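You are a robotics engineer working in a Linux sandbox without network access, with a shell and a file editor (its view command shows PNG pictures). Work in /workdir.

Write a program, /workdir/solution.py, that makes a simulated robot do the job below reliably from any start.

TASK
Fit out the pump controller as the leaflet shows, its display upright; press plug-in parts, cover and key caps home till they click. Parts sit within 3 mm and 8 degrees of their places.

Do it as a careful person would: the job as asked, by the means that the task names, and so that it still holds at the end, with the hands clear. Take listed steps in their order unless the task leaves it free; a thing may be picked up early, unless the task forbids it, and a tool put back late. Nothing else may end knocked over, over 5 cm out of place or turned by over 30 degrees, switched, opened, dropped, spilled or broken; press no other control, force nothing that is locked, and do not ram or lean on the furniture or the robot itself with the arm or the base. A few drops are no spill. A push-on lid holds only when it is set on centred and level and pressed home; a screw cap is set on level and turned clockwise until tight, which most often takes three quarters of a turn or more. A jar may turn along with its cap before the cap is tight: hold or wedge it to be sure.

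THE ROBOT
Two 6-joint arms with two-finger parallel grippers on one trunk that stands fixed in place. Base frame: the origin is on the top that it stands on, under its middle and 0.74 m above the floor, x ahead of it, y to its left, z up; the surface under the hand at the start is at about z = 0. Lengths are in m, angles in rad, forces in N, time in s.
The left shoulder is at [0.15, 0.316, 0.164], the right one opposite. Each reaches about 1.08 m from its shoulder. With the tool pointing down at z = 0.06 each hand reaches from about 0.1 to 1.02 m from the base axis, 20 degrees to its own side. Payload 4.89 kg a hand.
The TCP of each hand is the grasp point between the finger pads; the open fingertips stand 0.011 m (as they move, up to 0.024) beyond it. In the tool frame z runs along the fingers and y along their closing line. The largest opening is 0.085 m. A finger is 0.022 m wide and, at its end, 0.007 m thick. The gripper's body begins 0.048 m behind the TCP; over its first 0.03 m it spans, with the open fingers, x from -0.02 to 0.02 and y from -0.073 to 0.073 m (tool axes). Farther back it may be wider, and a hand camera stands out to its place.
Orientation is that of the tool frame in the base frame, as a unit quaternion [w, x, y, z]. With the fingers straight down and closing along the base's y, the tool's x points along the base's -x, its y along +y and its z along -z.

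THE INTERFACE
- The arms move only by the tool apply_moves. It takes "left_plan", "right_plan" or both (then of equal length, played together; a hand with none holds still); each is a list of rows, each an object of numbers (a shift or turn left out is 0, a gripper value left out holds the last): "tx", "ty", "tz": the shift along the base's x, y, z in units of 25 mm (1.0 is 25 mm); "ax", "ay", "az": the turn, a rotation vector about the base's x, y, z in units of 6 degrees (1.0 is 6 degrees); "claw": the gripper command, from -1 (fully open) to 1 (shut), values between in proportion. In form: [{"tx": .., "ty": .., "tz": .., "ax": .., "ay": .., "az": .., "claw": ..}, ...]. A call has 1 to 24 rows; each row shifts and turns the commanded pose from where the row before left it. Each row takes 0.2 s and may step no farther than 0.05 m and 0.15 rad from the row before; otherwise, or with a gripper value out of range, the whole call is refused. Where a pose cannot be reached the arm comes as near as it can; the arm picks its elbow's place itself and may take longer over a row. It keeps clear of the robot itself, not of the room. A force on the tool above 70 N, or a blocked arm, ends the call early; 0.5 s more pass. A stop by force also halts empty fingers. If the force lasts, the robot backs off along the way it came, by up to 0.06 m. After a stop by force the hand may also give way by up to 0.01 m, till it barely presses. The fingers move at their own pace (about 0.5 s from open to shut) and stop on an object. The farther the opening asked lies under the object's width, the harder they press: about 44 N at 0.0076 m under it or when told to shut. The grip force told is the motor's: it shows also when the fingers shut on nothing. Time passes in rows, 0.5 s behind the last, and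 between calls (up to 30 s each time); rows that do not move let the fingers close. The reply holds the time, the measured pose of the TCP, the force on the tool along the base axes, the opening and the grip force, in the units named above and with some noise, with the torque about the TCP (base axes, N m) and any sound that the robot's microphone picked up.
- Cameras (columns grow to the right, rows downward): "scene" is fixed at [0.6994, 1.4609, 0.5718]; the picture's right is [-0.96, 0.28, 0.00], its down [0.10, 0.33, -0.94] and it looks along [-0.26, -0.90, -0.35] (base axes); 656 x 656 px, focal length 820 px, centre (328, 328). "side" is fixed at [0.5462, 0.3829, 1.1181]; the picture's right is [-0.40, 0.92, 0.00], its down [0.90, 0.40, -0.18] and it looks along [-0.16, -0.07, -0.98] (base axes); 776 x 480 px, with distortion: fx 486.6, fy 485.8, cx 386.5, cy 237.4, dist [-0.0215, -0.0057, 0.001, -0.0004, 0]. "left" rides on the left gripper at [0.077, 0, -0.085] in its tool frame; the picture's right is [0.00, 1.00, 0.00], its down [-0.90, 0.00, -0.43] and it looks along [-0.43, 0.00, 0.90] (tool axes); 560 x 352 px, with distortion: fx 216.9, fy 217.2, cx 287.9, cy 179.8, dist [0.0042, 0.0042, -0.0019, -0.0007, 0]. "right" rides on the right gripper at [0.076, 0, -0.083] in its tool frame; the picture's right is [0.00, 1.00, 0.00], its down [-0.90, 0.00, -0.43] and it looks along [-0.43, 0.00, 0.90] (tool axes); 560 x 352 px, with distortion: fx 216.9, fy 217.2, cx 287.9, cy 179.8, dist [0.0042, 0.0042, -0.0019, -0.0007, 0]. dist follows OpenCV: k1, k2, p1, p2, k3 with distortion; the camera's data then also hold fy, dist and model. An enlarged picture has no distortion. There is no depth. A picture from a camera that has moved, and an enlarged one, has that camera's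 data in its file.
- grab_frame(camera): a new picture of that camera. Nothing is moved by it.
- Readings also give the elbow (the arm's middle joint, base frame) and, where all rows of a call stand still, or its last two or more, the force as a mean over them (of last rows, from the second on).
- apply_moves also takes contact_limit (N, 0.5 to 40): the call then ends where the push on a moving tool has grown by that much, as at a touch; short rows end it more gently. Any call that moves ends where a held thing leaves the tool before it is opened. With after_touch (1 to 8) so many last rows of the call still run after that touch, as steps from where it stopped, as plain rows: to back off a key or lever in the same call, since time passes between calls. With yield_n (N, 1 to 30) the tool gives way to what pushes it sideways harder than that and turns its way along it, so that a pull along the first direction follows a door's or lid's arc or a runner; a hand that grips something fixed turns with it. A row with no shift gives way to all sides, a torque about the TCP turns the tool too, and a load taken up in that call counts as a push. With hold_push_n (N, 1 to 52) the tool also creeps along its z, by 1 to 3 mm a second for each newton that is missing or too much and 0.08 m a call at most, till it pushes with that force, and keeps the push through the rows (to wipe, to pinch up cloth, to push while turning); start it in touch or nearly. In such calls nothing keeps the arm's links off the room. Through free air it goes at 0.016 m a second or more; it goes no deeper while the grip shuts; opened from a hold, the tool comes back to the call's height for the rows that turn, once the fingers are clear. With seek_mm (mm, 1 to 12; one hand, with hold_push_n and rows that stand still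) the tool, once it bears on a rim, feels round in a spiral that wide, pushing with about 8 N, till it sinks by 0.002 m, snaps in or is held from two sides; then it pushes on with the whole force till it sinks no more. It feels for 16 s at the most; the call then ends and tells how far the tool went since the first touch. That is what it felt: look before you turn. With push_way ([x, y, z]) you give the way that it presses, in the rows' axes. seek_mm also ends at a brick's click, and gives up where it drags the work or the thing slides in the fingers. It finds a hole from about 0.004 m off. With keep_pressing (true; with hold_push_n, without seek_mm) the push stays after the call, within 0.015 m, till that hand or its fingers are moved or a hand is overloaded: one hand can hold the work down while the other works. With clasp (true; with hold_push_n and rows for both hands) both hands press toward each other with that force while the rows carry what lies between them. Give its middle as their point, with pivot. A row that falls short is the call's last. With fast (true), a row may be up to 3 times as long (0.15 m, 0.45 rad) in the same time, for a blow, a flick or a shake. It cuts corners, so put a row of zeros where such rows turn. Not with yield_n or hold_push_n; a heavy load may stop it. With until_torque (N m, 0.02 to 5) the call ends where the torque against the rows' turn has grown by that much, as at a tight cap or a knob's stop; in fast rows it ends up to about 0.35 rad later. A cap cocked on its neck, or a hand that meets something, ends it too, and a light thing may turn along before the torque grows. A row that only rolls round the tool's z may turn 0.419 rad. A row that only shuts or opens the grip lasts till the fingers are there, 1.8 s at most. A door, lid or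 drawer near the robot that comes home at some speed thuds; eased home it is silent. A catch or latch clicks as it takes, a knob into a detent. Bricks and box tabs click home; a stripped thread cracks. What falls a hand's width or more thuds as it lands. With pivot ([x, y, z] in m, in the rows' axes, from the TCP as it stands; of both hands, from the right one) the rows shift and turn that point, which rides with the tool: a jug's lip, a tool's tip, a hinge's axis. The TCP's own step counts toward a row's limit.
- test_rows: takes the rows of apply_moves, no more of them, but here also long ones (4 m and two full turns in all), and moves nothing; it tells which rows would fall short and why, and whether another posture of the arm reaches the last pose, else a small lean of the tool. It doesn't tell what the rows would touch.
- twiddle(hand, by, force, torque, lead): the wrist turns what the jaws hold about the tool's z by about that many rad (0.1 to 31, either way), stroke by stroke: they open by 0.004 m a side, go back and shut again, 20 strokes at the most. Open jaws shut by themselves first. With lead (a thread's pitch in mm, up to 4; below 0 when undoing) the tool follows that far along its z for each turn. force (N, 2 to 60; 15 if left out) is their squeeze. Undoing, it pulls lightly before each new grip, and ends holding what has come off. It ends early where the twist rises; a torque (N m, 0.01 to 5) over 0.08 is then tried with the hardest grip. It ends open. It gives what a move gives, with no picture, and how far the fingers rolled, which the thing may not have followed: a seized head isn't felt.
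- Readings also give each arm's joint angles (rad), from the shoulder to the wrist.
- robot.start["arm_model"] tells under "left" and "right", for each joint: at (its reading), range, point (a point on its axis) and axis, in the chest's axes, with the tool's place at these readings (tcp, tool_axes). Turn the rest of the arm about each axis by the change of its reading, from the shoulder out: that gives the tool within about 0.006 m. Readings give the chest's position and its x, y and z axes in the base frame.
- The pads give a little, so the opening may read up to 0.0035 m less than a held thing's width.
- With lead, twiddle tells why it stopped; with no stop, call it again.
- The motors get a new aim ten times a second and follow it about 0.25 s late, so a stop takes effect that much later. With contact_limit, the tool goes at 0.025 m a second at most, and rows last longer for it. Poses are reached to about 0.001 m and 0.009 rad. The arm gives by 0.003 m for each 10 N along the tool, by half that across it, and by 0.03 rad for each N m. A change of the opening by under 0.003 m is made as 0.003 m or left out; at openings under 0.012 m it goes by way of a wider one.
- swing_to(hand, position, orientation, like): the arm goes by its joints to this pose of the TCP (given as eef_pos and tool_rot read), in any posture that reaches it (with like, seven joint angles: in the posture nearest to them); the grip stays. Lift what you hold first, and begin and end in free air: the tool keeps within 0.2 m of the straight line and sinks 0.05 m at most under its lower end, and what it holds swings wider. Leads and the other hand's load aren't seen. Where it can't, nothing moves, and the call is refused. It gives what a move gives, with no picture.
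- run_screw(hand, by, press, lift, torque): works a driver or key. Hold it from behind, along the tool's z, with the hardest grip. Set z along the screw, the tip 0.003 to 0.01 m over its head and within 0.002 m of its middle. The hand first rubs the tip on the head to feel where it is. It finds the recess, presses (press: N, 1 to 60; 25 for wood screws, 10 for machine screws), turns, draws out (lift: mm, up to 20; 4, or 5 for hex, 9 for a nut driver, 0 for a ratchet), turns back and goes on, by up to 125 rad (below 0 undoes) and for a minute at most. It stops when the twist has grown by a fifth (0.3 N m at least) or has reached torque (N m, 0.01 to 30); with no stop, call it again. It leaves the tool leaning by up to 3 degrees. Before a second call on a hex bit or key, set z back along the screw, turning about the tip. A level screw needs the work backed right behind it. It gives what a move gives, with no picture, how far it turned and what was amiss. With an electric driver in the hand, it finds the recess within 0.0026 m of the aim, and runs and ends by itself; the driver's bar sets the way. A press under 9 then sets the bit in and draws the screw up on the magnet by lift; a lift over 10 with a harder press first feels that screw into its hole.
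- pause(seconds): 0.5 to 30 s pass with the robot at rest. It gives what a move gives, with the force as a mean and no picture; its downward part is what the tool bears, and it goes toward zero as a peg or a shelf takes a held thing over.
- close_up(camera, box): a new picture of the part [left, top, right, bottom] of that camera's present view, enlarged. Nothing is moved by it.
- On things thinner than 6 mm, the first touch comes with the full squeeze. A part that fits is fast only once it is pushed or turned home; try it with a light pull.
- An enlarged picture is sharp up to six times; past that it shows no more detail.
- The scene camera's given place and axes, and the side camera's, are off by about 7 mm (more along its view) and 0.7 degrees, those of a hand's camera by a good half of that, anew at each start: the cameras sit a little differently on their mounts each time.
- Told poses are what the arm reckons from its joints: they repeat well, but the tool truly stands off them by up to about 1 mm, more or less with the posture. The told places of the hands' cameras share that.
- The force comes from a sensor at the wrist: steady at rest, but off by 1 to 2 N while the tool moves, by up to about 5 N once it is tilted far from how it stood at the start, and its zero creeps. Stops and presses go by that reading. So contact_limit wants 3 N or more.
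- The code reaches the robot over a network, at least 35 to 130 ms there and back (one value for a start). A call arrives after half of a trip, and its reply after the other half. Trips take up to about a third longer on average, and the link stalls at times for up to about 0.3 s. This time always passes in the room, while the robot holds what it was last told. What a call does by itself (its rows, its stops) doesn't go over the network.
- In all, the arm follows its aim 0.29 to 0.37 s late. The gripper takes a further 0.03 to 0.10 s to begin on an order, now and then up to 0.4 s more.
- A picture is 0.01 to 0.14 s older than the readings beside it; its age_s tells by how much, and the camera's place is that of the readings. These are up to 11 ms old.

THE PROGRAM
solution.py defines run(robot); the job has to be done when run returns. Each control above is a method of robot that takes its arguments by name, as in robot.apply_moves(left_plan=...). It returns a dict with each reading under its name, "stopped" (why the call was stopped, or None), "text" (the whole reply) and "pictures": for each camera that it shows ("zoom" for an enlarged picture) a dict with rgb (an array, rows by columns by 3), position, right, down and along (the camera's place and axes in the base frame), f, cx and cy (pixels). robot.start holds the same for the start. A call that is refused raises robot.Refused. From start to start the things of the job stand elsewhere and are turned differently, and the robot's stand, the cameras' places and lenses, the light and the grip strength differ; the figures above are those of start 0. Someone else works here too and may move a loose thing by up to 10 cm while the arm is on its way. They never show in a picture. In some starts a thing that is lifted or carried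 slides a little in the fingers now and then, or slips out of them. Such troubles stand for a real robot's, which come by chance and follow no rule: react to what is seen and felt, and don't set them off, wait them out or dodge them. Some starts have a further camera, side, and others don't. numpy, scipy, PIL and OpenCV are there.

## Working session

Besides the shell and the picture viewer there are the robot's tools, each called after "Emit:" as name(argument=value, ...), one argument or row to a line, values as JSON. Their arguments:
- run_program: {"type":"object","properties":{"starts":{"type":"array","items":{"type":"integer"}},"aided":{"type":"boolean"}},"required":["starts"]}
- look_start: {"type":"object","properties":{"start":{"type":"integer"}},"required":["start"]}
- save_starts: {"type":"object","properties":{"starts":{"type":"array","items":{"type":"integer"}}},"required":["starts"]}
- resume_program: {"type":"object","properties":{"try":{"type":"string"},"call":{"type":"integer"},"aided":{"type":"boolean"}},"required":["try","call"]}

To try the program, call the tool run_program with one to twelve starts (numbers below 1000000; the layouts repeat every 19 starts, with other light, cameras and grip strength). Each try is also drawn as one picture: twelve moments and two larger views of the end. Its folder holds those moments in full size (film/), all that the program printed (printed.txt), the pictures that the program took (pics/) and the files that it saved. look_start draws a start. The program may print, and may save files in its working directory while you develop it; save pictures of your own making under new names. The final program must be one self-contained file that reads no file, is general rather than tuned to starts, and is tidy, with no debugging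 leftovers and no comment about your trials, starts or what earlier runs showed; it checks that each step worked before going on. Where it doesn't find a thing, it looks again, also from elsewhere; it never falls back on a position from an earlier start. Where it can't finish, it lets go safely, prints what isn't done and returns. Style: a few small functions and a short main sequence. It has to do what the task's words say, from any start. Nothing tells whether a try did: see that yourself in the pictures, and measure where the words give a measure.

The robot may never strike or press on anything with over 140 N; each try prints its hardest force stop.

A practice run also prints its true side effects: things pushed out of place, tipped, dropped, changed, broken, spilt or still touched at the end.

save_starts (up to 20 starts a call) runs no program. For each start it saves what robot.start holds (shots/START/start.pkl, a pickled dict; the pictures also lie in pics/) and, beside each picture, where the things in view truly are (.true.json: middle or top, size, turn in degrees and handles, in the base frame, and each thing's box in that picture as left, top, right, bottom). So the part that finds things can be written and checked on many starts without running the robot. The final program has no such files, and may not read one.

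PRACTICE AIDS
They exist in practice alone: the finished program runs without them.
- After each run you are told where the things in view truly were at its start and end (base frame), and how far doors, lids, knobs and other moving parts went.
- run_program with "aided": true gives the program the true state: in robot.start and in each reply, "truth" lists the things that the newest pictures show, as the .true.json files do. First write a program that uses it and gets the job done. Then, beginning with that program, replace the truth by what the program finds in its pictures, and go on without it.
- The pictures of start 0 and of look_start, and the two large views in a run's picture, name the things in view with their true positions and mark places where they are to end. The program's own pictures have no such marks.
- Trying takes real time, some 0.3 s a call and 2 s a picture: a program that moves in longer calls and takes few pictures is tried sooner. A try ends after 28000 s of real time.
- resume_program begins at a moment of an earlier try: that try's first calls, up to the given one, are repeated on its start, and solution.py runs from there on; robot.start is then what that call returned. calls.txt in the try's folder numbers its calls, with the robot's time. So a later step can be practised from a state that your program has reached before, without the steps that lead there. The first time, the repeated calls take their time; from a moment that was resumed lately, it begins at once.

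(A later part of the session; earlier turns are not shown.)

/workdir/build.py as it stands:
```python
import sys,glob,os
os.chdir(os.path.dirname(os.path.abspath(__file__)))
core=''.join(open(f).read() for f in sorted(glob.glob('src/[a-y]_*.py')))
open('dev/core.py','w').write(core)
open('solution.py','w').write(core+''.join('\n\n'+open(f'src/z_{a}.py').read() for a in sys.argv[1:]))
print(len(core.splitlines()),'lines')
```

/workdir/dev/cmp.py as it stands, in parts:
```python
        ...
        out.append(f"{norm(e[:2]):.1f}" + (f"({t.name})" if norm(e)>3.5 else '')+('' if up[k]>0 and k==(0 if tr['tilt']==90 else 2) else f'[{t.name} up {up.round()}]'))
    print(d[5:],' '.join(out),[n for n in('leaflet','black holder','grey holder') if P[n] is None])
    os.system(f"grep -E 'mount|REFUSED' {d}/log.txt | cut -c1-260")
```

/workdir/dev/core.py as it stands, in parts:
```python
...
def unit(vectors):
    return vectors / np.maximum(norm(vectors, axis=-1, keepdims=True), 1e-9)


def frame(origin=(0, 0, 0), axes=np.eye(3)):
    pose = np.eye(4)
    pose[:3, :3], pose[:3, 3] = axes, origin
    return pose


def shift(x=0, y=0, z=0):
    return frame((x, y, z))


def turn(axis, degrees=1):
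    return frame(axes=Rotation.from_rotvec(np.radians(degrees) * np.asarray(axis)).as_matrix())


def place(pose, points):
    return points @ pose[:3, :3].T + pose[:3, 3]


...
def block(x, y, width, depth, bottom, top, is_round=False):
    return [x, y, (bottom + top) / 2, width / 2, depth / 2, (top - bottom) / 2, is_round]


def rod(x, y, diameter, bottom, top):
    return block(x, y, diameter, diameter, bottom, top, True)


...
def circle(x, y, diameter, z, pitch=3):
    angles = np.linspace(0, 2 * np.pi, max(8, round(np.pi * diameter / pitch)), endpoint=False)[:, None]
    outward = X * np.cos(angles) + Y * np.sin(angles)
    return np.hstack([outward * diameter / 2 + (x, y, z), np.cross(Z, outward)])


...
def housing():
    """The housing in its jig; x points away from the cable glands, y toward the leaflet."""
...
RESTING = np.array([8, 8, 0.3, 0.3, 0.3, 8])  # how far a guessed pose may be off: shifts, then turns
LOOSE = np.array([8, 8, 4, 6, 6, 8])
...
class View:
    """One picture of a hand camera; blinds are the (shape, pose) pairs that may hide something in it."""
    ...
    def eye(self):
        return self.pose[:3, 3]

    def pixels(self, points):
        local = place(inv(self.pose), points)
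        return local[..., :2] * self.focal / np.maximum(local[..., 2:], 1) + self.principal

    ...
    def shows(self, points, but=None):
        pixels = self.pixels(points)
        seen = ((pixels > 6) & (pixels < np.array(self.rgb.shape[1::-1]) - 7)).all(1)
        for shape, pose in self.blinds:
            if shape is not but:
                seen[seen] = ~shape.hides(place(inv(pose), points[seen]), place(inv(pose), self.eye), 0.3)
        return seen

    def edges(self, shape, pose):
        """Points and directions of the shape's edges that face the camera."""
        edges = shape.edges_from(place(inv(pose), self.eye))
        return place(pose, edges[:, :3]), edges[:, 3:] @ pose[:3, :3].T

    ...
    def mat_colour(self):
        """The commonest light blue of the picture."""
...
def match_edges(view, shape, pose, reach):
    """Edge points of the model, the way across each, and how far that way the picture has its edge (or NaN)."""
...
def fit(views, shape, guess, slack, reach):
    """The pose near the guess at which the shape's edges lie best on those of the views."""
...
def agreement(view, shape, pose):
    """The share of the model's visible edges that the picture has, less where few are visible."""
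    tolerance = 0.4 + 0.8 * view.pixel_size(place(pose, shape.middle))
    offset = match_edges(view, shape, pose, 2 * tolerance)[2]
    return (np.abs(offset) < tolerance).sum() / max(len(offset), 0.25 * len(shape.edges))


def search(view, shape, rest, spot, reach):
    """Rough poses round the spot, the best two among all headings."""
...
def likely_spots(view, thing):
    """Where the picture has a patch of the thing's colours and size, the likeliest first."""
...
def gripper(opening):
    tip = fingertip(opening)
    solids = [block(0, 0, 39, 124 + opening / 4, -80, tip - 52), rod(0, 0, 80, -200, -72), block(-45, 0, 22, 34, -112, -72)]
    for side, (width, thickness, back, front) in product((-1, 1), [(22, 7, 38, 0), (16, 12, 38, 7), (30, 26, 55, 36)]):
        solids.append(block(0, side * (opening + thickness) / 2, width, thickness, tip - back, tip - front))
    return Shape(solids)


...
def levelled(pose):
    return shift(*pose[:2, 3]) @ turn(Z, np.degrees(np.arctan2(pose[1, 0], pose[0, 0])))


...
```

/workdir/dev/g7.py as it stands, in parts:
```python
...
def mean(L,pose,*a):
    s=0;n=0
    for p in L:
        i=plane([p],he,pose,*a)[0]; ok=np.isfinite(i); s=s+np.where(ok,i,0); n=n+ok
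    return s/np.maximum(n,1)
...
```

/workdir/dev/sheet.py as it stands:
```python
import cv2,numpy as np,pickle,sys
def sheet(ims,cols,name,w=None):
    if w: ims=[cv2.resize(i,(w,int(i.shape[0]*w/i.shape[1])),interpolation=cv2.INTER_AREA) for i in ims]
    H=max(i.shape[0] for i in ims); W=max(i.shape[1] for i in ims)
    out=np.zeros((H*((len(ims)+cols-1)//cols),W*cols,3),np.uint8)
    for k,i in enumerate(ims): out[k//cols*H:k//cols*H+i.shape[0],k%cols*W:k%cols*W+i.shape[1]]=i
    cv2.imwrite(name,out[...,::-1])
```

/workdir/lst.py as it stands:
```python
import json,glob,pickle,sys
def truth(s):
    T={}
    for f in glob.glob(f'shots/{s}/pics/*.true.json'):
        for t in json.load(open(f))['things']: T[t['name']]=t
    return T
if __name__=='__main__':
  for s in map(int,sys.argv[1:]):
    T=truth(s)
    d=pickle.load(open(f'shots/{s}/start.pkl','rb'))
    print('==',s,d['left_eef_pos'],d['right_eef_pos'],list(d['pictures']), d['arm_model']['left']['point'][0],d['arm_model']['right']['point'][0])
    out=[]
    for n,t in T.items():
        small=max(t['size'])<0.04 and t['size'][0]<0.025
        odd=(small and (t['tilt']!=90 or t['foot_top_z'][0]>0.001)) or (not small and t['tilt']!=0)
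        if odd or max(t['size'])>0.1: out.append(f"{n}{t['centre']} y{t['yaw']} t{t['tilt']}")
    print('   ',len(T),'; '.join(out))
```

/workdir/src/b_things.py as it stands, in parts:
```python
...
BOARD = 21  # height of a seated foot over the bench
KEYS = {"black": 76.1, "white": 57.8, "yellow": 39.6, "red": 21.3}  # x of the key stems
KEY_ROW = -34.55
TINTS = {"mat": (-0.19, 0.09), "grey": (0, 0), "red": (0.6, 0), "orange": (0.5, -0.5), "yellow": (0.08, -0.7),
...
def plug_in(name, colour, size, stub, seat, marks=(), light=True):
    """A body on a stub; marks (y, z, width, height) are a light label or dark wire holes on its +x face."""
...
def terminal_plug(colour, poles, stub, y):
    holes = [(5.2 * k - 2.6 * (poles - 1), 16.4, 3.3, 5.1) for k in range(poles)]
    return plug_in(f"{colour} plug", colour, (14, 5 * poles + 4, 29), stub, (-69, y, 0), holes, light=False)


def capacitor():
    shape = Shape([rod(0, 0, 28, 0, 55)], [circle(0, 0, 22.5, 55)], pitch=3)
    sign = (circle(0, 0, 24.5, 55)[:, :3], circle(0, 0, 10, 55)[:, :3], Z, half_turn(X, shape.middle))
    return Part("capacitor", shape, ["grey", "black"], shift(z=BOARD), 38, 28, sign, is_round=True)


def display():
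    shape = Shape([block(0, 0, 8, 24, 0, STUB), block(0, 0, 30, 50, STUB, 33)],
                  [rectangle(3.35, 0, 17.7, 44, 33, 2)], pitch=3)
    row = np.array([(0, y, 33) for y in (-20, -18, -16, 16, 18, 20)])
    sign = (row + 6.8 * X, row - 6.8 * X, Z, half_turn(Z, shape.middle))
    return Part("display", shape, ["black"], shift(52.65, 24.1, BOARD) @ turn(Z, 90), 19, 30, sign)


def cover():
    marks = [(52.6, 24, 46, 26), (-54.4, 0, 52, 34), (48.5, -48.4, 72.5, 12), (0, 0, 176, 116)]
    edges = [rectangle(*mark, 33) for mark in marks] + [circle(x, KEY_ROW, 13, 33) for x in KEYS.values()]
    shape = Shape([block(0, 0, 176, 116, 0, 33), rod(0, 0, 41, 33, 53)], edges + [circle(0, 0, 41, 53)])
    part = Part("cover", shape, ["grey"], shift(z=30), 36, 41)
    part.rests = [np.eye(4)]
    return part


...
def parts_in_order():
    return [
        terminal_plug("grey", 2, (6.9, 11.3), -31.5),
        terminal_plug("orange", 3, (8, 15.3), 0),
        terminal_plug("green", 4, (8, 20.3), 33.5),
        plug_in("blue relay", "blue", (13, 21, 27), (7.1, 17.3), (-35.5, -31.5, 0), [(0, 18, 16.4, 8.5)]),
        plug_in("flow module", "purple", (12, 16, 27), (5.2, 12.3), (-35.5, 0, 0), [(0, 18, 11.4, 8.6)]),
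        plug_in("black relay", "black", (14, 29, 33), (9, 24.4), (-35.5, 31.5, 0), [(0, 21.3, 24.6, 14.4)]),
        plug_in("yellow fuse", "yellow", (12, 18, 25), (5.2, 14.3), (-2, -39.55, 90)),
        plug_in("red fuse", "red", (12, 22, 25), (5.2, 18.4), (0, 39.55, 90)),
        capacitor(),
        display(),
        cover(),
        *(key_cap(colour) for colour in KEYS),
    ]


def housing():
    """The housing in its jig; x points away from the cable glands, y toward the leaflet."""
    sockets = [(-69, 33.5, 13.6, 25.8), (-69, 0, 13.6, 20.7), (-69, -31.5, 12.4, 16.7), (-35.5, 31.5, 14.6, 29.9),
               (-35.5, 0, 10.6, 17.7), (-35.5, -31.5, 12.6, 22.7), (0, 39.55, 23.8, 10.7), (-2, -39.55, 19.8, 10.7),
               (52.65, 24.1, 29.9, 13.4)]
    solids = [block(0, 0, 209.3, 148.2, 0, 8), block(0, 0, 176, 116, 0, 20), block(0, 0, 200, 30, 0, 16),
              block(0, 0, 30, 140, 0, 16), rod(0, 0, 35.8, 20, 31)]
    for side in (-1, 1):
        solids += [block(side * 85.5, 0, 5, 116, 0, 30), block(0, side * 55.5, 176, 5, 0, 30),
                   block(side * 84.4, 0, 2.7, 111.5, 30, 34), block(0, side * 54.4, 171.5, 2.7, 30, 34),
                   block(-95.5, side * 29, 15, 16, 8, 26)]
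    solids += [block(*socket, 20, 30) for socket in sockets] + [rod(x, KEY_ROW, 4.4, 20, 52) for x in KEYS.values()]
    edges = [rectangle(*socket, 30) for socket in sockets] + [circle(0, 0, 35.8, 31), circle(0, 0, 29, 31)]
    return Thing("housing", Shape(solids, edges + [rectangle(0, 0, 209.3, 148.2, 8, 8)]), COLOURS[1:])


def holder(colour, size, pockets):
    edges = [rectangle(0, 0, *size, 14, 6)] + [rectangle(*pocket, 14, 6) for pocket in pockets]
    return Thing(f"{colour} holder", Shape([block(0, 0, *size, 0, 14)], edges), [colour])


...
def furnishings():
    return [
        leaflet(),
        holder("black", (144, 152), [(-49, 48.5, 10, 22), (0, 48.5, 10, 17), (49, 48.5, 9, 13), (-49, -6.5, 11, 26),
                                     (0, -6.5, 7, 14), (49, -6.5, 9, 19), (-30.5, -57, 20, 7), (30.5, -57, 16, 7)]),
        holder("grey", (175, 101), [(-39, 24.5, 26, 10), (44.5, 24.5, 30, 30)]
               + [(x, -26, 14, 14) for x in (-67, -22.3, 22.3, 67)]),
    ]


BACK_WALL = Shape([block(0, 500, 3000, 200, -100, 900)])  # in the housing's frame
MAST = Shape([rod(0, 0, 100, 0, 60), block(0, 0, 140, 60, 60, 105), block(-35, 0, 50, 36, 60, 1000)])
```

View /workdir/start0/pics/000_side.png

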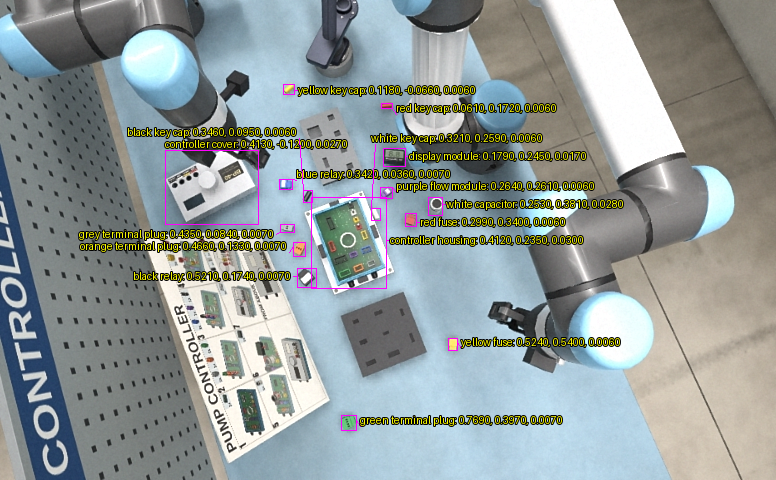

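```bash
cd /workdir && python3 build.py && cat > dev/data.py <<'E'
import sys,pickle,os; sys.path.insert(0,'/workdir'); sys.path.insert(0,'/workdir/dev'); os.chdir('/workdir')
from core import *
from lst import truth
class Cam:
    def __init__(s): s.mount=np.eye(4); s.mat=None
def load(s):
    d=pickle.load(open(f'runs/010_start{s}/data.pkl','rb')); cam=Cam()
    for e in d['D']:
        p=dict(e['pic']); p['rgb']=cv2.imdecode(p['rgb'],1); e['raw']=p
    return d,cam
def view(e,cam): return View(e['raw'],cam,[(gripper(e['opening']),e['tool'])])
E
cat > dev/c1.py <<'E'
from data import *
out={}
for s in (0,1,2,3,14):
    d,cam=load(s); H=housing(); R=[]
    for e in d['D']:
        if e['tag']!='housing': continue
        v=view(e,cam); c=place(d['housing'],H.shape.middle)
        best=None
        for dz in (-6,0,6):
            for g in search(v,H.shape,shift(z=dz),c+dz*Z,25):
                p=fit([v],H.shape,g,LOOSE*[1,1,2,.3,.3,1],4); p=fit([v],H.shape,p,LOOSE,1.5); a=agreement(v,H.shape,p)
                if best is None or a>best[0]: best=(a,p)
        a,p=best; pts,across,off=match_edges(v,H.shape,p,1.5); ok=np.isfinite(off)
        R.append(dict(told=v.told,pose=p,a=a,pts=place(inv(p),pts[ok]),px=v.pixels(pts[ok]+across[ok]*off[ok,None]),n=unit(v.pixels(pts[ok]+across[ok])-v.pixels(pts[ok])),f=v.focal,pp=v.principal,tool=e['tool']))
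    out[s]=R
    print(s,len(R),np.round([r['a'] for r in R],2),flush=True)
pickle.dump(out,open('dev/c1.pkl','wb'))
E
time python3 dev/c1.py
```

```text
823 lines
0 23 [0.94 0.97 0.98 0.96 0.96 0.96 0.99 0.97 0.97 0.97 0.99 0.98 0.97 0.97
 1.   0.99 0.99 0.99 1.   0.98 0.99 0.99 0.95]
1 23 [0.94 0.95 0.94 0.97 0.97 0.93 0.99 0.92 0.97 0.98 0.95 0.96 0.93 0.95
 1.   0.97 0.99 0.99 1.   0.97 0.97 0.96 0.94]
2 22 [0.97 0.96 1.   0.99 0.96 0.96 0.99 0.98 0.99 0.93 0.99 1.   0.98 1.
 0.99 1.   0.96 0.98 0.98 0.98 0.98 0.98]
3 23 [0.95 0.96 0.96 0.98 0.97 0.94 0.99 0.95 0.96 0.96 0.98 0.99 0.97 0.98
 0.99 0.97 0.99 0.99 1.   0.97 0.98 0.99 0.95]
14 23 [0.96 0.98 0.93 0.95 0.98 0.96 1.   0.96 0.97 0.98 0.98 1.   0.96 0.97
 1.   0.98 0.98 0.99 1.   0.97 0.95 0.99 0.97]
real	3m44.338s
user	3m42.977s
sys	0m0.350s
```

```bash
cd /workdir && cat > dev/c2.py <<'E'
from data import *
out=pickle.load(open('dev/c1.pkl','rb'))
np.set_printoptions(precision=2,suppress=True,linewidth=200)
def solve(R,free,h0):
    def res(x):
        g=np.zeros(16); g[free]=x
        M=frame(g[:3])@turn(g[3:6]); Hp=h0@frame(g[6:9])@turn(g[9:12]); o=[]
        for r in R:
            L=place(inv(r['told']@M)@Hp,r['pts']*[1+g[13]/100,1+g[13]/100,1])
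            xy=L[:,:2]/L[:,2:]; xy=xy*(1+g[12]/100+g[14]/100*(xy**2).sum(1,keepdims=True))
            o.append(((xy*r['f']+r['pp']-r['px'])*r['n']).sum(1)*L[:,2]/r['f'])
        return o
    s=least_squares(lambda x:np.concatenate(res(x)),np.zeros(len(free)),loss='soft_l1',f_scale=0.2)
    g=np.zeros(16); g[free]=s.x
    return g,np.array([np.median(np.abs(o))*1.48 for o in res(s.x)])
for s,R in out.items():
    h0=levelled(R[0]['pose']); print('start',s,h0[:2,3])
    for name,free in (('base',[0,1,2,3,4,5,6,7,11]),('+z',[0,1,2,3,4,5,6,7,8,11]),('+z+tilt',list(range(12))),('+f',list(range(13))),('+f+scale',list(range(14))),('+f+k',list(range(13))+[14])):
        g,e=solve(R,free,h0); print(f'{name:9s}',g[:6],g[6:12],g[12:15],'rms',e[:4].mean().round(2),e[4:12].mean().round(2),e[12:].mean().round(2))
E
time python3 dev/c2.py; grep -h -i housing runs/010_start0/printed.txt | head; python3 -c "
from lst import truth
for s in (0,1,2,3,14): print(truth(s)['controller housing'])"
```

```text
start 0 [409.08 230.02]
base      [-0.78  1.34  3.34  0.13 -0.19 -0.17] [ 1.34 -2.01  0.    0.    0.    0.07] [0. 0. 0.] rms 0.37 0.58 0.79
+z        [-0.78  3.24 -0.65  0.12 -0.19 -0.18] [ 1.34 -2.    4.42  0.    0.    0.07] [0. 0. 0.] rms 0.37 0.58 0.8
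+z+tilt   [-0.79  3.9  -2.09  0.12 -0.19 -0.17] [ 1.21 -1.94  5.9   0.15  0.32  0.06] [0. 0. 0.] rms 0.36 0.6 0.8
+f        [-0.83  6.45 -9.11  0.15 -0.18 -0.17] [ 1.24 -1.92 11.44  0.16  0.23  0.05] [0.68 0.   0.  ] rms 0.27 0.62 0.7
+f+scale  [-0.89  7.76 -8.37  0.22 -0.17 -0.15] [ 1.02 -1.97 13.89 -0.04  0.13  0.05] [ 0.15 -1.49  0.  ] rms 0.37 0.28 0.28
+f+k      [-1.    4.14 -4.67  0.16 -0.14 -0.18] [ 1.18 -1.93  5.99  0.15  0.27  0.05] [ 1.23  0.   -1.51] rms 0.27 0.57 0.67
start 1 [401.76 228.74]
base      [ 1.66 -0.96 -6.01 -0.18  0.08  0.08] [-2.98  2.41  0.    0.    0.   -0.03] [0. 0. 0.] rms 0.52 0.68 0.76
+z        [ 1.63 -4.4   1.22 -0.18  0.08  0.08] [-3.    2.41 -8.01  0.    0.   -0.02] [0. 0. 0.] rms 0.52 0.68 0.76
+z+tilt   [ 1.61 -4.89  2.16 -0.18  0.09  0.08] [-3.17  2.53 -9.27  0.28  0.42 -0.03] [0. 0. 0.] rms 0.5 0.66 0.74
+f        [ 1.57 -7.52  6.06 -0.14  0.1   0.09] [ -3.18   2.52 -15.86   0.25   0.35  -0.03] [0.66 0.   0.  ] rms 0.38 0.69 0.71
+f+scale  [ 1.51 -0.67 -4.12 -0.07  0.1   0.1 ] [-3.33  2.42 -0.67 -0.04  0.19 -0.05] [-0.01 -1.47  0.  ] rms 0.43 0.35 0.35
+f+k      [ 1.42 -4.88  0.22 -0.15  0.13  0.08] [-3.2   2.47 -9.67  0.15  0.35 -0.02] [ 1.08  0.   -1.4 ] rms 0.38 0.63 0.69
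start 2 [ 369.21 -296.72]
base      [-1.15 -4.35 -3.57  0.03  0.04 -0.48] [3.21 5.51 0.   0.   0.   0.47] [0. 0. 0.] rms 0.35 0.62 0.7
+z        [ -1.19 -21.61  32.45   0.02   0.05  -0.52] [  3.24   5.51 -40.02   0.     0.     0.51] [0. 0. 0.] rms 0.35 0.62 0.7
+z+tilt   [ -1.2  -21.43  32.04   0.02   0.05  -0.52] [  3.14   5.56 -39.66   0.14   0.26   0.49] [0. 0. 0.] rms 0.39 0.63 0.68
+f        [ -1.21 -21.16  31.28   0.02   0.06  -0.52] [  3.13   5.56 -39.05   0.14   0.26   0.49] [0.07 0.   0.  ] rms 0.38 0.63 0.68
+f+scale  [ -1.24   1.53 -12.42   0.11   0.05  -0.47] [ 2.96  5.63 12.76 -0.   -0.01  0.47] [-0.39 -1.39  0.  ] rms 0.28 0.26 0.28
+f+k      [ -1.39 -15.05  18.19   0.03   0.1   -0.52] [  3.15   5.53 -24.94   0.08   0.16   0.49] [ 0.56  0.   -1.35] rms 0.34 0.57 0.66
start 3 [408.47 231.76]
base      [ 0.45  2.18 -2.88 -0.41  0.11 -0.25] [ 2.06 -0.02  0.    0.    0.    0.24] [0. 0. 0.] rms 0.34 0.58 0.7
+z        [ 0.49 -5.17 12.58 -0.41  0.1  -0.25] [  2.05  -0.   -17.18   0.     0.     0.24] [0. 0. 0.] rms 0.34 0.58 0.69
+z+tilt   [ 0.49 -5.18 12.5  -0.41  0.1  -0.24] [  1.88   0.08 -17.26   0.2    0.43   0.23] [0. 0. 0.] rms 0.36 0.59 0.68
+f        [ 0.46 -3.02  6.84 -0.39  0.1  -0.24] [  1.87   0.09 -12.47   0.2    0.4    0.23] [0.45 0.   0.  ] rms 0.3 0.6 0.68
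+f+scale  [ 0.32  3.29 -3.16 -0.33  0.12 -0.22] [ 1.8  -0.01  1.72  0.06  0.19  0.21] [-0.01 -1.33  0.  ] rms 0.28 0.3 0.33
+f+k      [ 0.31 -3.32  7.26 -0.39  0.14 -0.25] [  1.86   0.09 -13.17   0.21   0.38   0.24] [ 0.78  0.   -1.03] rms 0.3 0.54 0.66
start 14 [408.74 226.87]
base      [-2.37 -3.78  8.37 -0.02 -0.3   0.11] [-0.56 -3.71  0.    0.    0.   -0.28] [0. 0. 0.] rms 0.46 0.57 0.82
+z        [-2.38 -3.38  7.54 -0.02 -0.3   0.11] [-0.56 -3.71  0.93  0.    0.   -0.28] [0. 0. 0.] rms 0.46 0.58 0.82
+z+tilt   [-2.38 -4.15  9.11 -0.02 -0.3   0.11] [-0.6  -3.65 -0.88  0.14  0.11 -0.29] [0. 0. 0.] rms 0.45 0.57 0.81
+f        [-2.38 -4.88  9.86 -0.01 -0.3   0.12] [-0.61 -3.65 -2.66  0.14  0.11 -0.29] [0.29 0.   0.  ] rms 0.48 0.58 0.8
+f+scale  [-2.4  -1.47  6.41  0.07 -0.3   0.14] [-0.78 -3.67  4.33 -0.01 -0.02 -0.32] [-0.2  -1.49  0.  ] rms 0.35 0.3 0.31
+f+k      [-2.54 -9.73 19.28 -0.01 -0.26  0.11] [ -0.64  -3.67 -13.95   0.1    0.1   -0.3 ] [ 1.01  0.   -1.72] rms 0.44 0.52 0.7
{'name': 'controller housing', 'centre': [0.412, 0.235, 0.03], 'size': [0.191, 0.116, 0.044], 'yaw': -135.0, 'tilt': 0, 'foot_top_z': [0.008, 0.052], 'box': [8, 10, 150, 146]}
real	0m5.440s
user	0m10.550s
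sys	0m0.104s
Traceback (most recent call last):
  File "<string>", line 3, in <module>
    for s in (0,1,2,3,14): print(truth(s)['controller housing'])
                                 ~~~~~~~~^^^^^^^^^^^^^^^^^^^^^^
KeyError: 'controller housing'
```

```bash
cd /workdir && cat > dev/c3.py <<'E'
from data import *
from scipy.sparse import lil_matrix
out=pickle.load(open('dev/c1.pkl','rb'))
np.set_printoptions(precision=2,suppress=True,linewidth=200)
F=np.array([(-69, 33.5, 13.6, 25.8,30), (-69, 0, 13.6, 20.7,30), (-69, -31.5, 12.4, 16.7,30), (-35.5, 31.5, 14.6, 29.9,30),
               (-35.5, 0, 10.6, 17.7,30), (-35.5, -31.5, 12.6, 22.7,30), (0, 39.55, 23.8, 10.7,30), (-2, -39.55, 19.8, 10.7,30),
               (52.65, 24.1, 29.9, 13.4,30),(0,0,35.8,35.8,31),(0,0,29,29,31),(0,0,209.3,148.2,8)])
for R in out.values():
    for r in R:
        p=r['pts']; u=(p[:,None,:2]-F[:,:2])/(F[:,2:4]/2)
        m=np.abs(u).max(2); m[:,9:11]=norm(u[:,9:11],axis=2)
        r['k']=k=(np.abs(m-1)+np.abs(p[:,None,2]-F[:,4])).argmin(1); r['u']=u[np.arange(len(p)),k]
S=list(out)
def res(x):
    G=F+x[:60].reshape(12,5); o=[]
    for i,s in enumerate(S):
        g=x[60+13*i:73+13*i]; M=frame(g[:3])@turn(g[3:6]); Hp=levelled(out[s][0]['pose'])@shift(*g[6:8])@turn(Z,g[8])
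        for r in out[s]:
            q=G[r['k']]; P=np.column_stack([q[:,:2]+r['u']*q[:,2:4]/2,q[:,4]])
            jig=r['k']==11; P[jig]=place(shift(*g[9:11])@turn(Z,g[11]),P[jig])
            L=place(inv(r['told']@M)@Hp,P); xy=L[:,:2]/L[:,2:]*(1+g[12]/100)
            o.append(((xy*r['f']+r['pp']-r['px'])*r['n']).sum(1)*L[:,2]/r['f'])
    res.o=o
    d=x[:60].reshape(12,5)
    return np.concatenate(o+[30*d[9,:2],[30*d[:9,4].mean()],[100*(G[1,1]+G[4,1])],3*d[11,:2]]+[.3*x[69+13*i:72+13*i] for i in range(5)])
s=least_squares(res,np.zeros(125),loss='soft_l1',f_scale=0.2,max_nfev=25)
print(F+s.x[:60].reshape(12,5)); print(s.x[60:].reshape(5,13)); res(s.x)
print(np.array([np.median(np.abs(o))*1.48 for o in res.o]))
E
time python3 dev/c3.py
```

```text
[[-68.09  33.01  13.68  25.64  30.05]
 [-68.07  -0.    13.72  20.69  30.08]
 [-68.08 -31.04  12.47  16.65  30.07]
 [-35.03  31.04  14.49  29.56  29.84]
 [-35.03   0.    10.59  17.62  29.97]
 [-35.02 -31.04  12.59  22.62  29.96]
 [ -0.01  39.02  23.68  10.67  30.04]
 [ -2.02 -39.05  19.65  10.66  30.06]
 [ 52.02  23.99  29.47  13.43  29.82]
 [ -0.04  -0.02  35.01  34.93  31.85]
 [ -0.04  -0.01  28.55  28.51  30.62]
 [ -0.07  -0.01 206.62 146.14   7.23]]
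[[-0.88  1.83  4.1   0.24 -0.17 -0.15  1.14 -1.98  0.03 -0.1  -0.06 -0.02  0.2 ]
 [ 1.51 -0.34 -4.98 -0.06  0.1   0.11 -3.2   2.44 -0.07 -0.16 -0.1   0.01  0.1 ]
 [-1.29 -3.89 -0.95  0.13  0.06 -0.47  3.    5.63  0.45  0.05 -0.01  0.01 -0.35]
 [ 0.29  2.6  -1.45 -0.31  0.13 -0.21  1.92 -0.03  0.2  -0.09 -0.03 -0.02  0.01]
 [-2.4  -3.27  9.98  0.09 -0.3   0.14 -0.74 -3.67 -0.34  0.08 -0.07 -0.   -0.09]]
[0.36 0.25 0.13 0.38 0.2  0.27 0.11 0.28 0.22 0.22 0.17 0.26 0.23 0.23 0.09 0.18 0.42 0.34 0.26 0.16 0.34 0.11 0.15 0.31 0.29 0.32 0.38 0.22 0.47 0.22 0.3  0.23 0.21 0.22 0.21 0.35 0.25 0.18 0.37
 0.28 0.14 0.2  0.18 0.33 0.17 0.35 0.15 0.24 0.11 0.28 0.26 0.33 0.22 0.08 0.24 0.18 0.23 0.14 0.24 0.2  0.4  0.25 0.29 0.15 0.39 0.21 0.26 0.13 0.12 0.27 0.27 0.23 0.15 0.32 0.21 0.39 0.2  0.19
 0.29 0.3  0.32 0.23 0.21 0.3  0.53 0.1  0.78 0.23 0.38 0.27 0.28 0.26 0.17 0.32 0.46 0.13 0.36 0.2  0.32 0.1  0.12 0.16 0.27 0.3  0.27 0.24 0.24 0.12 0.39 0.1  0.26 0.24 0.3  0.22]
real	0m25.332s
user	0m31.392s
sys	0m0.289s
```

```bash
cd /workdir
python3 - <<'E'
import re
p='src/b_things.py'; s=open(p).read()
s=s.replace('KEYS = {"black": 76.1, "white": 57.8, "yellow": 39.6, "red": 21.3}','KEYS = {"black": 75, "white": 57, "yellow": 39, "red": 21}').replace('KEY_ROW = -34.55','KEY_ROW = -34')
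s=s.replace('(-69, y, 0)','(-68, y, 0)').replace('shift(52.65, 24.1, BOARD)','shift(52, 24, BOARD)')
a=s.index('        terminal_plug("grey"'); b=s.index('        capacitor(),')
s=s[:a]+'''        terminal_plug("grey", 2, (7, 11), -31),
        terminal_plug("orange", 3, (8, 15), 0),
        terminal_plug("green", 4, (8, 20), 33),
        plug_in("blue relay", "blue", (13, 21, 27), (7, 17), (-35, -31, 0), [(0, 18, 16.4, 8.5)]),
        plug_in("flow module", "purple", (12, 16, 27), (5, 12), (-35, 0, 0), [(0, 18, 11.4, 8.6)]),
        plug_in("black relay", "black", (14, 29, 33), (9, 24), (-35, 31, 0), [(0, 21.3, 24.6, 14.4)]),
        plug_in("yellow fuse", "yellow", (12, 18, 25), (5, 14), (-2, -39, 90)),
        plug_in("red fuse", "red", (12, 22, 25), (5, 18), (0, 39, 90)),
'''+s[b:]
a=s.index('    sockets = [(-69'); b=s.index('    solids = [block(0, 0, 209.3')
s=s[:a]+'''    sockets = [(-68, 33, 13.6, 25.6), (-68, 0, 13.6, 20.6), (-68, -31, 12.6, 16.6), (-35, 31, 14.6, 29.6),
               (-35, 0, 10.6, 17.6), (-35, -31, 12.6, 22.6), (0, 39, 23.6, 10.6), (-2, -39, 19.6, 10.6),
               (52, 24, 29.6, 13.6)]
'''+s[b:]
s=s.replace('209.3, 148.2','206.4, 146.2').replace('rod(0, 0, 35.8, 20, 31)','rod(0, 0, 35, 20, 31.7)').replace('circle(0, 0, 35.8, 31), circle(0, 0, 29, 31)','circle(0, 0, 35, 31.7), circle(0, 0, 28.6, 30.7)')
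open(p,'w').write(s)
E
python3 build.py
cat > dev/c4.py <<'E'
from data import *
from sheet import sheet
np.set_printoptions(precision=2,suppress=True,linewidth=200)
M={0:[-0.88,1.83,4.1,0.24,-0.17,-0.15],1:[1.51,-0.34,-4.98,-0.06,0.1,0.11],2:[-1.29,-3.89,-0.95,0.13,0.06,-0.47],3:[0.29,2.6,-1.45,-0.31,0.13,-0.21],14:[-2.4,-3.27,9.98,0.09,-0.3,0.14]}
def calibrated(s):
    d,cam=load(s); m=M[s]; cam.mount=frame(m[:3])@turn(m[3:])
    cam.mat=np.median([view(e,cam).mat_colour() for e in d['D'] if e['tag']=='wide'],axis=0)
    return d,cam
if __name__=='__main__':
    for s in M:
        d,cam=calibrated(s); print(s,{t:sum(e['tag']==t for e in d['D']) for t in ('big','small','wide')},cam.mat)
    d,cam=calibrated(0)
    sheet([e['raw']['rgb'] for e in d['D'] if e['tag']=='big'][:20],4,'v/a.jpg',375)
E
python3 dev/c4.py; python3 -c "
from lst import truth
for k,v in truth(0).items(): print(k,v['centre'],v['size'],v['yaw'],v['tilt'])"
```

```text
823 lines
0 {'big': 21, 'small': 60, 'wide': 4} [157.11 187.57 202.99]
1 {'big': 21, 'small': 56, 'wide': 4} [143.46 173.81 189.63]
2 {'big': 23, 'small': 62, 'wide': 4} [132.1  164.75 181.16]
3 {'big': 20, 'small': 58, 'wide': 4} [125.14 144.02 145.94]
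14 {'big': 20, 'small': 60, 'wide': 4} [136.72 167.12 185.57]
white capacitor [0.253, 0.381, 0.028] [0.028, 0.028, 0.055] -47.0 0
green terminal plug [0.769, 0.397, 0.007] [0.014, 0.024, 0.029] 135.0 90
orange terminal plug [0.466, 0.133, 0.007] [0.014, 0.019, 0.029] 178.0 90
grey terminal plug [0.435, 0.084, 0.007] [0.014, 0.014, 0.029] -76.0 90
black relay [0.521, 0.174, 0.007] [0.014, 0.029, 0.033] -114.0 90
purple flow module [0.264, 0.261, 0.006] [0.012, 0.016, 0.027] -29.0 90
blue relay [0.342, 0.036, 0.007] [0.013, 0.021, 0.027] 111.0 90
red fuse [0.299, 0.34, 0.006] [0.022, 0.012, 0.025] 97.0 90
yellow fuse [0.524, 0.54, 0.006] [0.018, 0.012, 0.025] -71.0 90
display module [0.179, 0.245, 0.017] [0.05, 0.03, 0.033] 109.0 0
controller cover [0.413, -0.12, 0.027] [0.176, 0.116, 0.053] -37.0 0
red key cap [0.061, 0.172, 0.006] [0.012, 0.012, 0.026] 121.0 90
yellow key cap [0.118, -0.066, 0.006] [0.012, 0.012, 0.026] -21.0 90
white key cap [0.321, 0.259, 0.006] [0.012, 0.012, 0.026] 138.0 90
black key cap [0.346, 0.095, 0.006] [0.012, 0.012, 0.026] 175.0 90
controller housing [0.412, 0.235, 0.03] [0.191, 0.116, 0.044] -135.0 0
```

View /workdir/v/a.jpg

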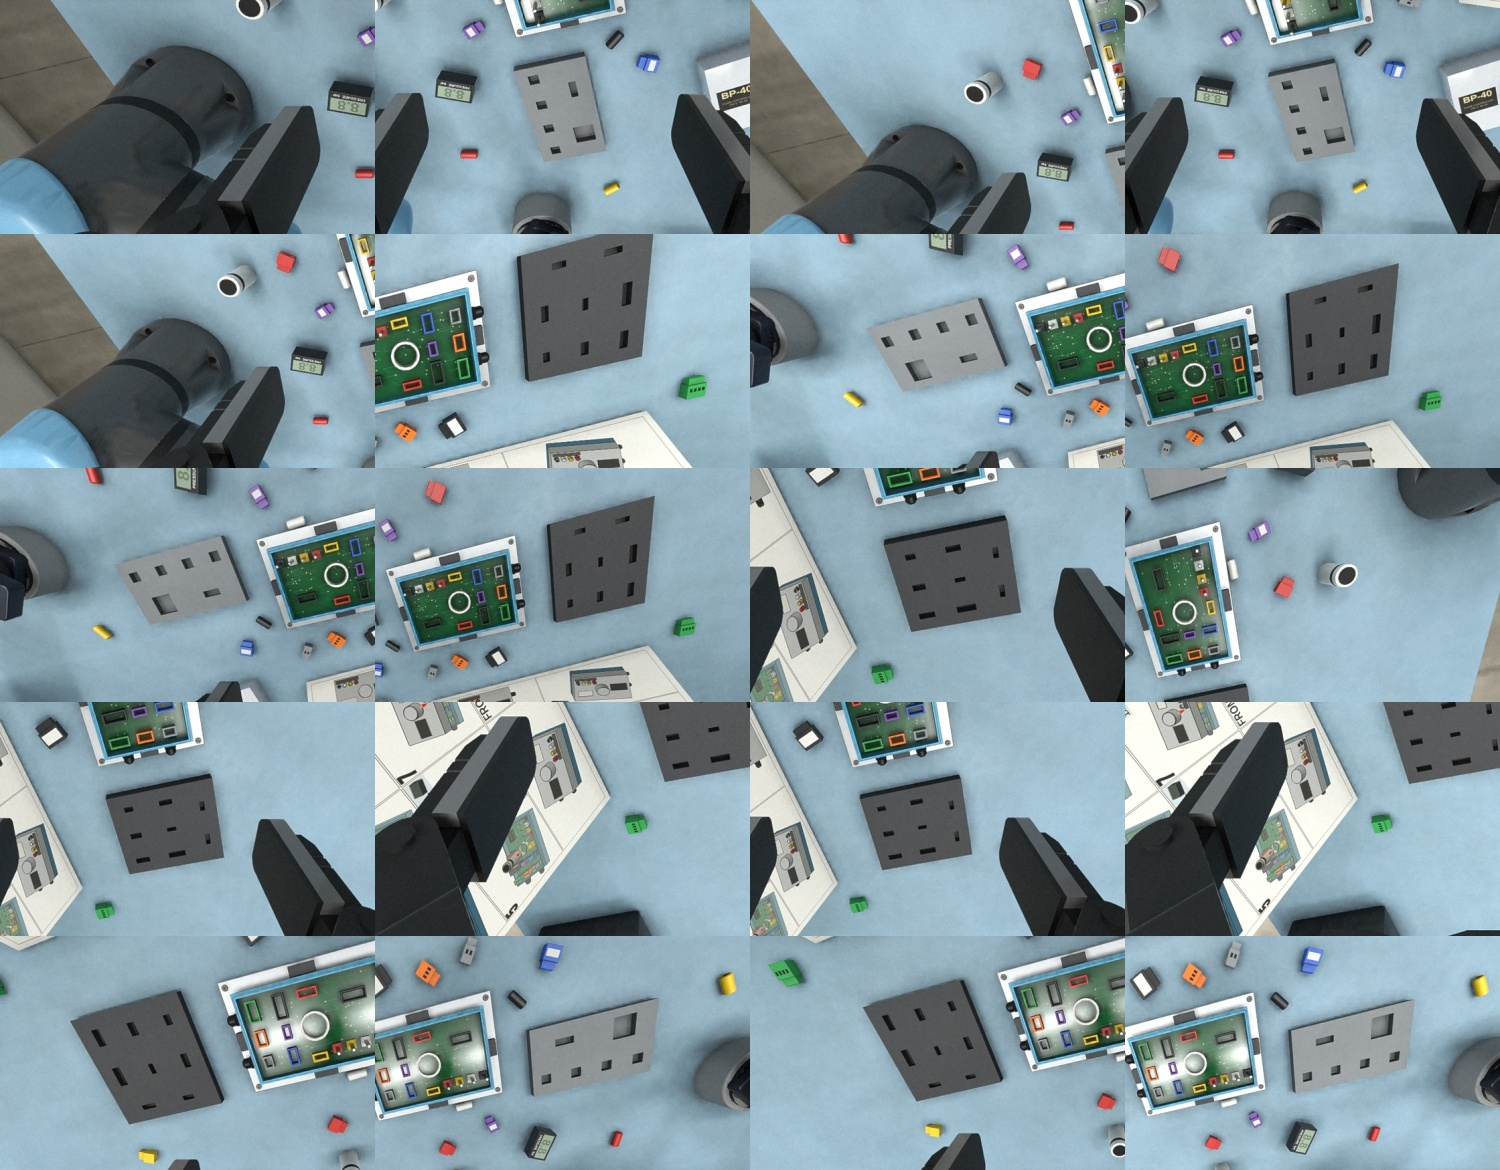

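```bash
cd /workdir && cat > dev/c5.py <<'E'
from c4 import *
things={t.name:t for t in furnishings()+[cover()]}
def find(s,name):
    d,cam=calibrated(s); t=things[name]; V=[view(e,cam) for e in d['D'] if e['tag'] in('big','wide','housing')]
    best=(0,None)
    for e in d['D']:
        if e['tag']!='wide': continue
        v=view(e,cam)
        for spot in likely_spots(v,t)[:3]:
            for g in search(v,t.shape,t.rests[0],spot,0.3*t.shape.size.max()+6):
                p=fit([v],t.shape,g,RESTING,8); a=agreement(v,t.shape,p)
                if a>best[0]: best=(a,p)
    p=best[1]; V=[v for v in V if v.shows(v.edges(t.shape,p)[0]).mean()>0.7 and agreement(v,t.shape,fit([v],t.shape,p,RESTING,4))>0.6]
    return best[0],(fit(V,t.shape,p,RESTING,4) if V else p),V,d
R={}
for name in ('black holder','grey holder','cover'):
    for s in M:
        a,p,V,d=find(s,name); t=things[name]; rel=inv(d['housing'])@p
        print(name,s,round(a,2),len(V),rel[:3,3],np.degrees(np.arctan2(rel[1,0],rel[0,0])).round(1),flush=True)
        L=[]
        for v in V:
            q=fit([v],t.shape,p,RESTING,3); pts,across,off=match_edges(v,t.shape,q,3); ok=np.isfinite(off)
            L.append(dict(cam=v.pose,pose=q,pts=place(inv(q),pts[ok]),px=v.pixels(pts[ok]+across[ok]*off[ok,None]),n=unit(v.pixels(pts[ok]+across[ok])-v.pixels(pts[ok])),f=v.focal,pp=v.principal))
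        R[name,s]=(p,L)
pickle.dump(R,open('dev/c5.pkl','wb'))
E
time python3 dev/c5.py
```

```text
black holder 0 1.0 12 [-226.87    2.1    -0.  ] 0.0
black holder 1 1.0 12 [-223.51   -0.45   -0.02] -0.2
black holder 2 1.0 8 [-221.66   -9.24   -0.01] 0.6
black holder 3 0.61 0 [-248.94  413.62    0.  ] 11.1
black holder 14 0.75 0 [-287.15  335.14   -0.  ] -143.3
grey holder 0 0.99 9 [233.45 -38.09  -0.1 ] 0.0
grey holder 1 0.96 9 [276.35 -24.47  -0.08] -9.7
grey holder 2 0.98 10 [238.72 -44.75  -0.05] 0.5
grey holder 3 0.96 9 [212.4  -29.68  -0.07] 12.7
grey holder 14 0.99 9 [236.4  -46.52  -0.07] -1.3
cover 0 0.91 1 [239.97 253.14  -0.01] 97.7
cover 1 0.61 0 [316.82 170.42  -0.  ] 6.9
cover 2 0.99 10 [161.24 236.36  -0.13] 75.3
cover 3 0.92 2 [253.67 248.36  -0.02] 154.4
cover 14 0.93 2 [212.72 227.67   0.  ] -45.8
real	0m47.778s
user	0m47.440s
sys	0m0.552s
```

```bash
cd /workdir && cat > dev/c6.py <<'E'
from c4 import *
R=pickle.load(open('dev/c5.pkl','rb'))
FF={'black holder':[(0,0,144,152,14)]+[(*p,14) for p in [(-49, 48.5, 10, 22), (0, 48.5, 10, 17), (49, 48.5, 9, 13), (-49, -6.5, 11, 26),(0, -6.5, 7, 14), (49, -6.5, 9, 19), (-30.5, -57, 20, 7), (30.5, -57, 16, 7)]],
'grey holder':[(0,0,175,101,14)]+[(*p,14) for p in [(-39, 24.5, 26, 10), (44.5, 24.5, 30, 30)]+[(x, -26, 14, 14) for x in (-67, -22.3, 22.3, 67)]],
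'cover':[(0,0,176,116,33),(52.6, 24, 46, 26,33), (-54.4, 0, 52, 34,33), (48.5, -48.4, 72.5, 12,33)]+[(x,-34,13,13,33) for x in KEYS.values()]+[(0,0,41,41,53)]}
for name,F in FF.items():
    F=np.array(F,float); n=len(F); G=[v for (k,s),v in R.items() if k==name and v[1]]
    L=[r for p,l in G for r in l]
    for r in L:
        p=r['pts']; u=(p[:,None,:2]-F[:,:2])/(F[:,2:4]/2); m=np.abs(u).max(2)
        if name=='cover': m[:,4:]=norm(u[:,4:],axis=2)
        r['k']=k=(np.abs(m-1)+np.abs(p[:,None,2]-F[:,4])).argmin(1); r['u']=u[np.arange(len(p)),k]
    def res(x):
        H=F+x[:5*n].reshape(n,5); o=[]
        for i,r in enumerate(L):
            g=x[5*n+3*i:5*n+3*i+3]; q=H[r['k']]; P=np.column_stack([q[:,:2]+r['u']*q[:,2:4]/2,q[:,4]])
            C=place(inv(r['cam'])@levelled(r['pose'])@shift(*g[:2])@turn(Z,g[2]),P)
            o.append(((C[:,:2]/C[:,2:]*r['f']+r['pp']-r['px'])*r['n']).sum(1)*C[:,2]/r['f'])
        d=x[:5*n].reshape(n,5)
        return np.concatenate(o+[30*d[0,:2],2*d[:,4],0.05*x[5*n:]])
    s=least_squares(res,np.zeros(5*n+3*len(L)),loss='soft_l1',f_scale=0.3,max_nfev=20)
    print(name,len(L),np.median(np.abs(s.fun))*1.48); print(F+s.x[:5*n].reshape(n,5))
E
time python3 dev/c6.py
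```

```text
black holder 32 0.22112271820220866
[[ -0.     0.   144.41 152.34  13.33]
 [-47.96  48.02   9.14  21.43  13.94]
 [  0.41  47.94   9.32  16.48  14.28]
 [ 48.62  47.87   8.15  12.47  14.61]
 [-48.    -6.12  10.2   25.46  13.86]
 [  0.24  -6.1    6.36  13.41  14.05]
 [ 48.59  -6.08   8.35  18.52  14.49]
 [-29.82 -56.25  19.55   6.76  13.93]
 [ 30.52 -56.11  15.44   6.75  14.37]]
grey holder 46 0.18926283965892443
[[ -0.     0.   171.9   99.77  14.71]
 [-37.73  24.    25.62   9.9   14.4 ]
 [ 44.27  24.    29.66  29.97  14.19]
 [-65.47 -26.01  14.03  14.15  13.94]
 [-21.51 -26.02  13.96  14.11  14.  ]
 [ 22.44 -26.04  13.88  14.02  14.05]
 [ 66.49 -26.1   13.85  13.97  13.98]]
cover 15 0.22566156587417158
[[ -0.    -0.   175.36 115.73  32.97]
 [ 51.72  23.85  44.85  24.95  32.99]
 [-53.74   0.15  51.    33.32  33.34]
 [ 47.62 -48.01  71.26  11.04  33.44]
 [ 74.63 -33.74  11.66  11.51  32.97]
 [ 56.72 -33.71  11.49  11.3   32.97]
 [ 38.77 -33.63  11.44  11.    32.97]
 [ 20.96 -33.83  11.68  10.93  33.04]
 [ -0.16  -0.05  39.41  39.4   54.31]]
real	0m18.573s
user	0m27.749s
sys	0m0.137s
```

```bash
cd /workdir && python3 - <<'E'
p='src/b_things.py'; s=open(p).read()
a=s.index('        holder("black"'); b=s.index('    ]\n\n\nBACK_WALL')
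s=s[:a]+'''        holder("black", (144, 152), [(-48, 48, 9.3, 21.4), (0, 48, 9.3, 16.4), (48, 48, 8.3, 12.4), (-48, -6, 10.3, 25.4),
                                     (0, -6, 6.3, 13.4), (48, -6, 8.3, 18.4), (-30, -56, 19.4, 6.6), (30, -56, 15.4, 6.6)]),
        holder("grey", (172, 100), [(-38, 24, 25.6, 9.8), (44, 24, 29.8, 29.8)] + [(x, -26, 14, 14) for x in (-66, -22, 22, 66)]),
'''+s[b:]
s=s.replace('[(52.6, 24, 46, 26), (-54.4, 0, 52, 34), (48.5, -48.4, 72.5, 12), (0, 0, 176, 116)]','[(52, 24, 45, 25), (-54, 0, 51, 33.3), (48, -48, 71.5, 11), (0, 0, 176, 116)]').replace('rod(0, 0, 41, 33, 53)], edges + [circle(0, 0, 41, 53)])','rod(0, 0, 40, 33, 53)], edges + [circle(0, 0, 40, 53)])').replace('shift(z=30), 36, 41)','shift(z=30), 36, 40)')
open(p,'w').write(s)
E
python3 build.py; ls runs/00[2-8]_start0/pics | head -100 | tr '\n' ' '; cat dev/sheet.py; python3 - <<'E'
import sys; sys.path.insert(0,'/workdir/dev')
from c4 import *
ims=[]
d,cam=calibrated(2); T=truth(2)
c=np.array(T['controller cover']['centre'])*1000
for e in d['D']:
    if e['tag']=='small' and norm(e['spot'][:2]-c[:2])<110: ims.append(e['raw']['rgb'])
ims=ims[:6]
for s in (0,1,3):
  d,cam=calibrated(s); T=truth(s)
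  for k in ('red key cap','white key cap'):
    c=np.array(T[k]['centre'])*1000
    ims+=[e['raw']['rgb'] for e in d['D'] if e['tag']=='small' and norm(e['spot'][:2]-c[:2])<15][:1]
sheet(ims,3,'v/a.jpg',500)
E
```

```text
822 lines
runs/002_start0/pics: 000_left.json 000_left.png 000_right.json 000_right.png 000_scene.json 000_scene.png 000_side.json 000_side.png 001_zoom.json 001_zoom.png 002_zoom.json 002_zoom.png 003_zoom.json 003_zoom.png 004_zoom.json 004_zoom.png 005_zoom.json 005_zoom.png  runs/003_start0/pics: 000_left.json 000_left.png 000_right.json 000_right.png 000_scene.json 000_scene.png 000_side.json 000_side.png  runs/004_start0/pics: 000_left.json 000_left.png 000_right.json 000_right.png 000_scene.json 000_scene.png 000_side.json 000_side.png 003_zoom.json 003_zoom.png 005_zoom.json 005_zoom.png 006_zoom.json 006_zoom.png 007_zoom.json 007_zoom.png 008_zoom.json 008_zoom.png 009_zoom.json 009_zoom.png 010_zoom.json 010_zoom.png 011_zoom.json 011_zoom.png 012_zoom.json 012_zoom.png 013_zoom.json 013_zoom.png 014_zoom.json 014_zoom.png 015_zoom.json 015_zoom.png 016_zoom.json 016_zoom.png 017_zoom.json 017_zoom.png 018_zoom.json 018_zoom.png 019_zoom.json 019_zoom.png 020_zoom.json 020_zoom.png  runs/005_start0/pics: 000_left.json 000_left.png 000_right.json 000_right.png 000_scene.json 000_scene.png 000_side.json 000_side.png 006_zoom.json 006_zoom.png 007_zoom.json 007_zoom.png 008_zoom.json 008_zoom.png 009_zoom.json 009_zoom.png 010_zoom.json 010_zoom.png 011_zoom.json 011_zoom.png 012_zoom.json 012_zoom.png 017_zoom.json 017_zoom.png 018_zoom.json import cv2,numpy as np,pickle,sys
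def sheet(ims,cols,name,w=None):
    if w: ims=[cv2.resize(i,(w,int(i.shape[0]*w/i.shape[1])),interpolation=cv2.INTER_AREA) for i in ims]
    H=max(i.shape[0] for i in ims); W=max(i.shape[1] for i in ims)
    out=np.zeros((H*((len(ims)+cols-1)//cols),W*cols,3),np.uint8)
    for k,i in enumerate(ims): out[k//cols*H:k//cols*H+i.shape[0],k%cols*W:k%cols*W+i.shape[1]]=i
    cv2.imwrite(name,out[...,::-1])
```

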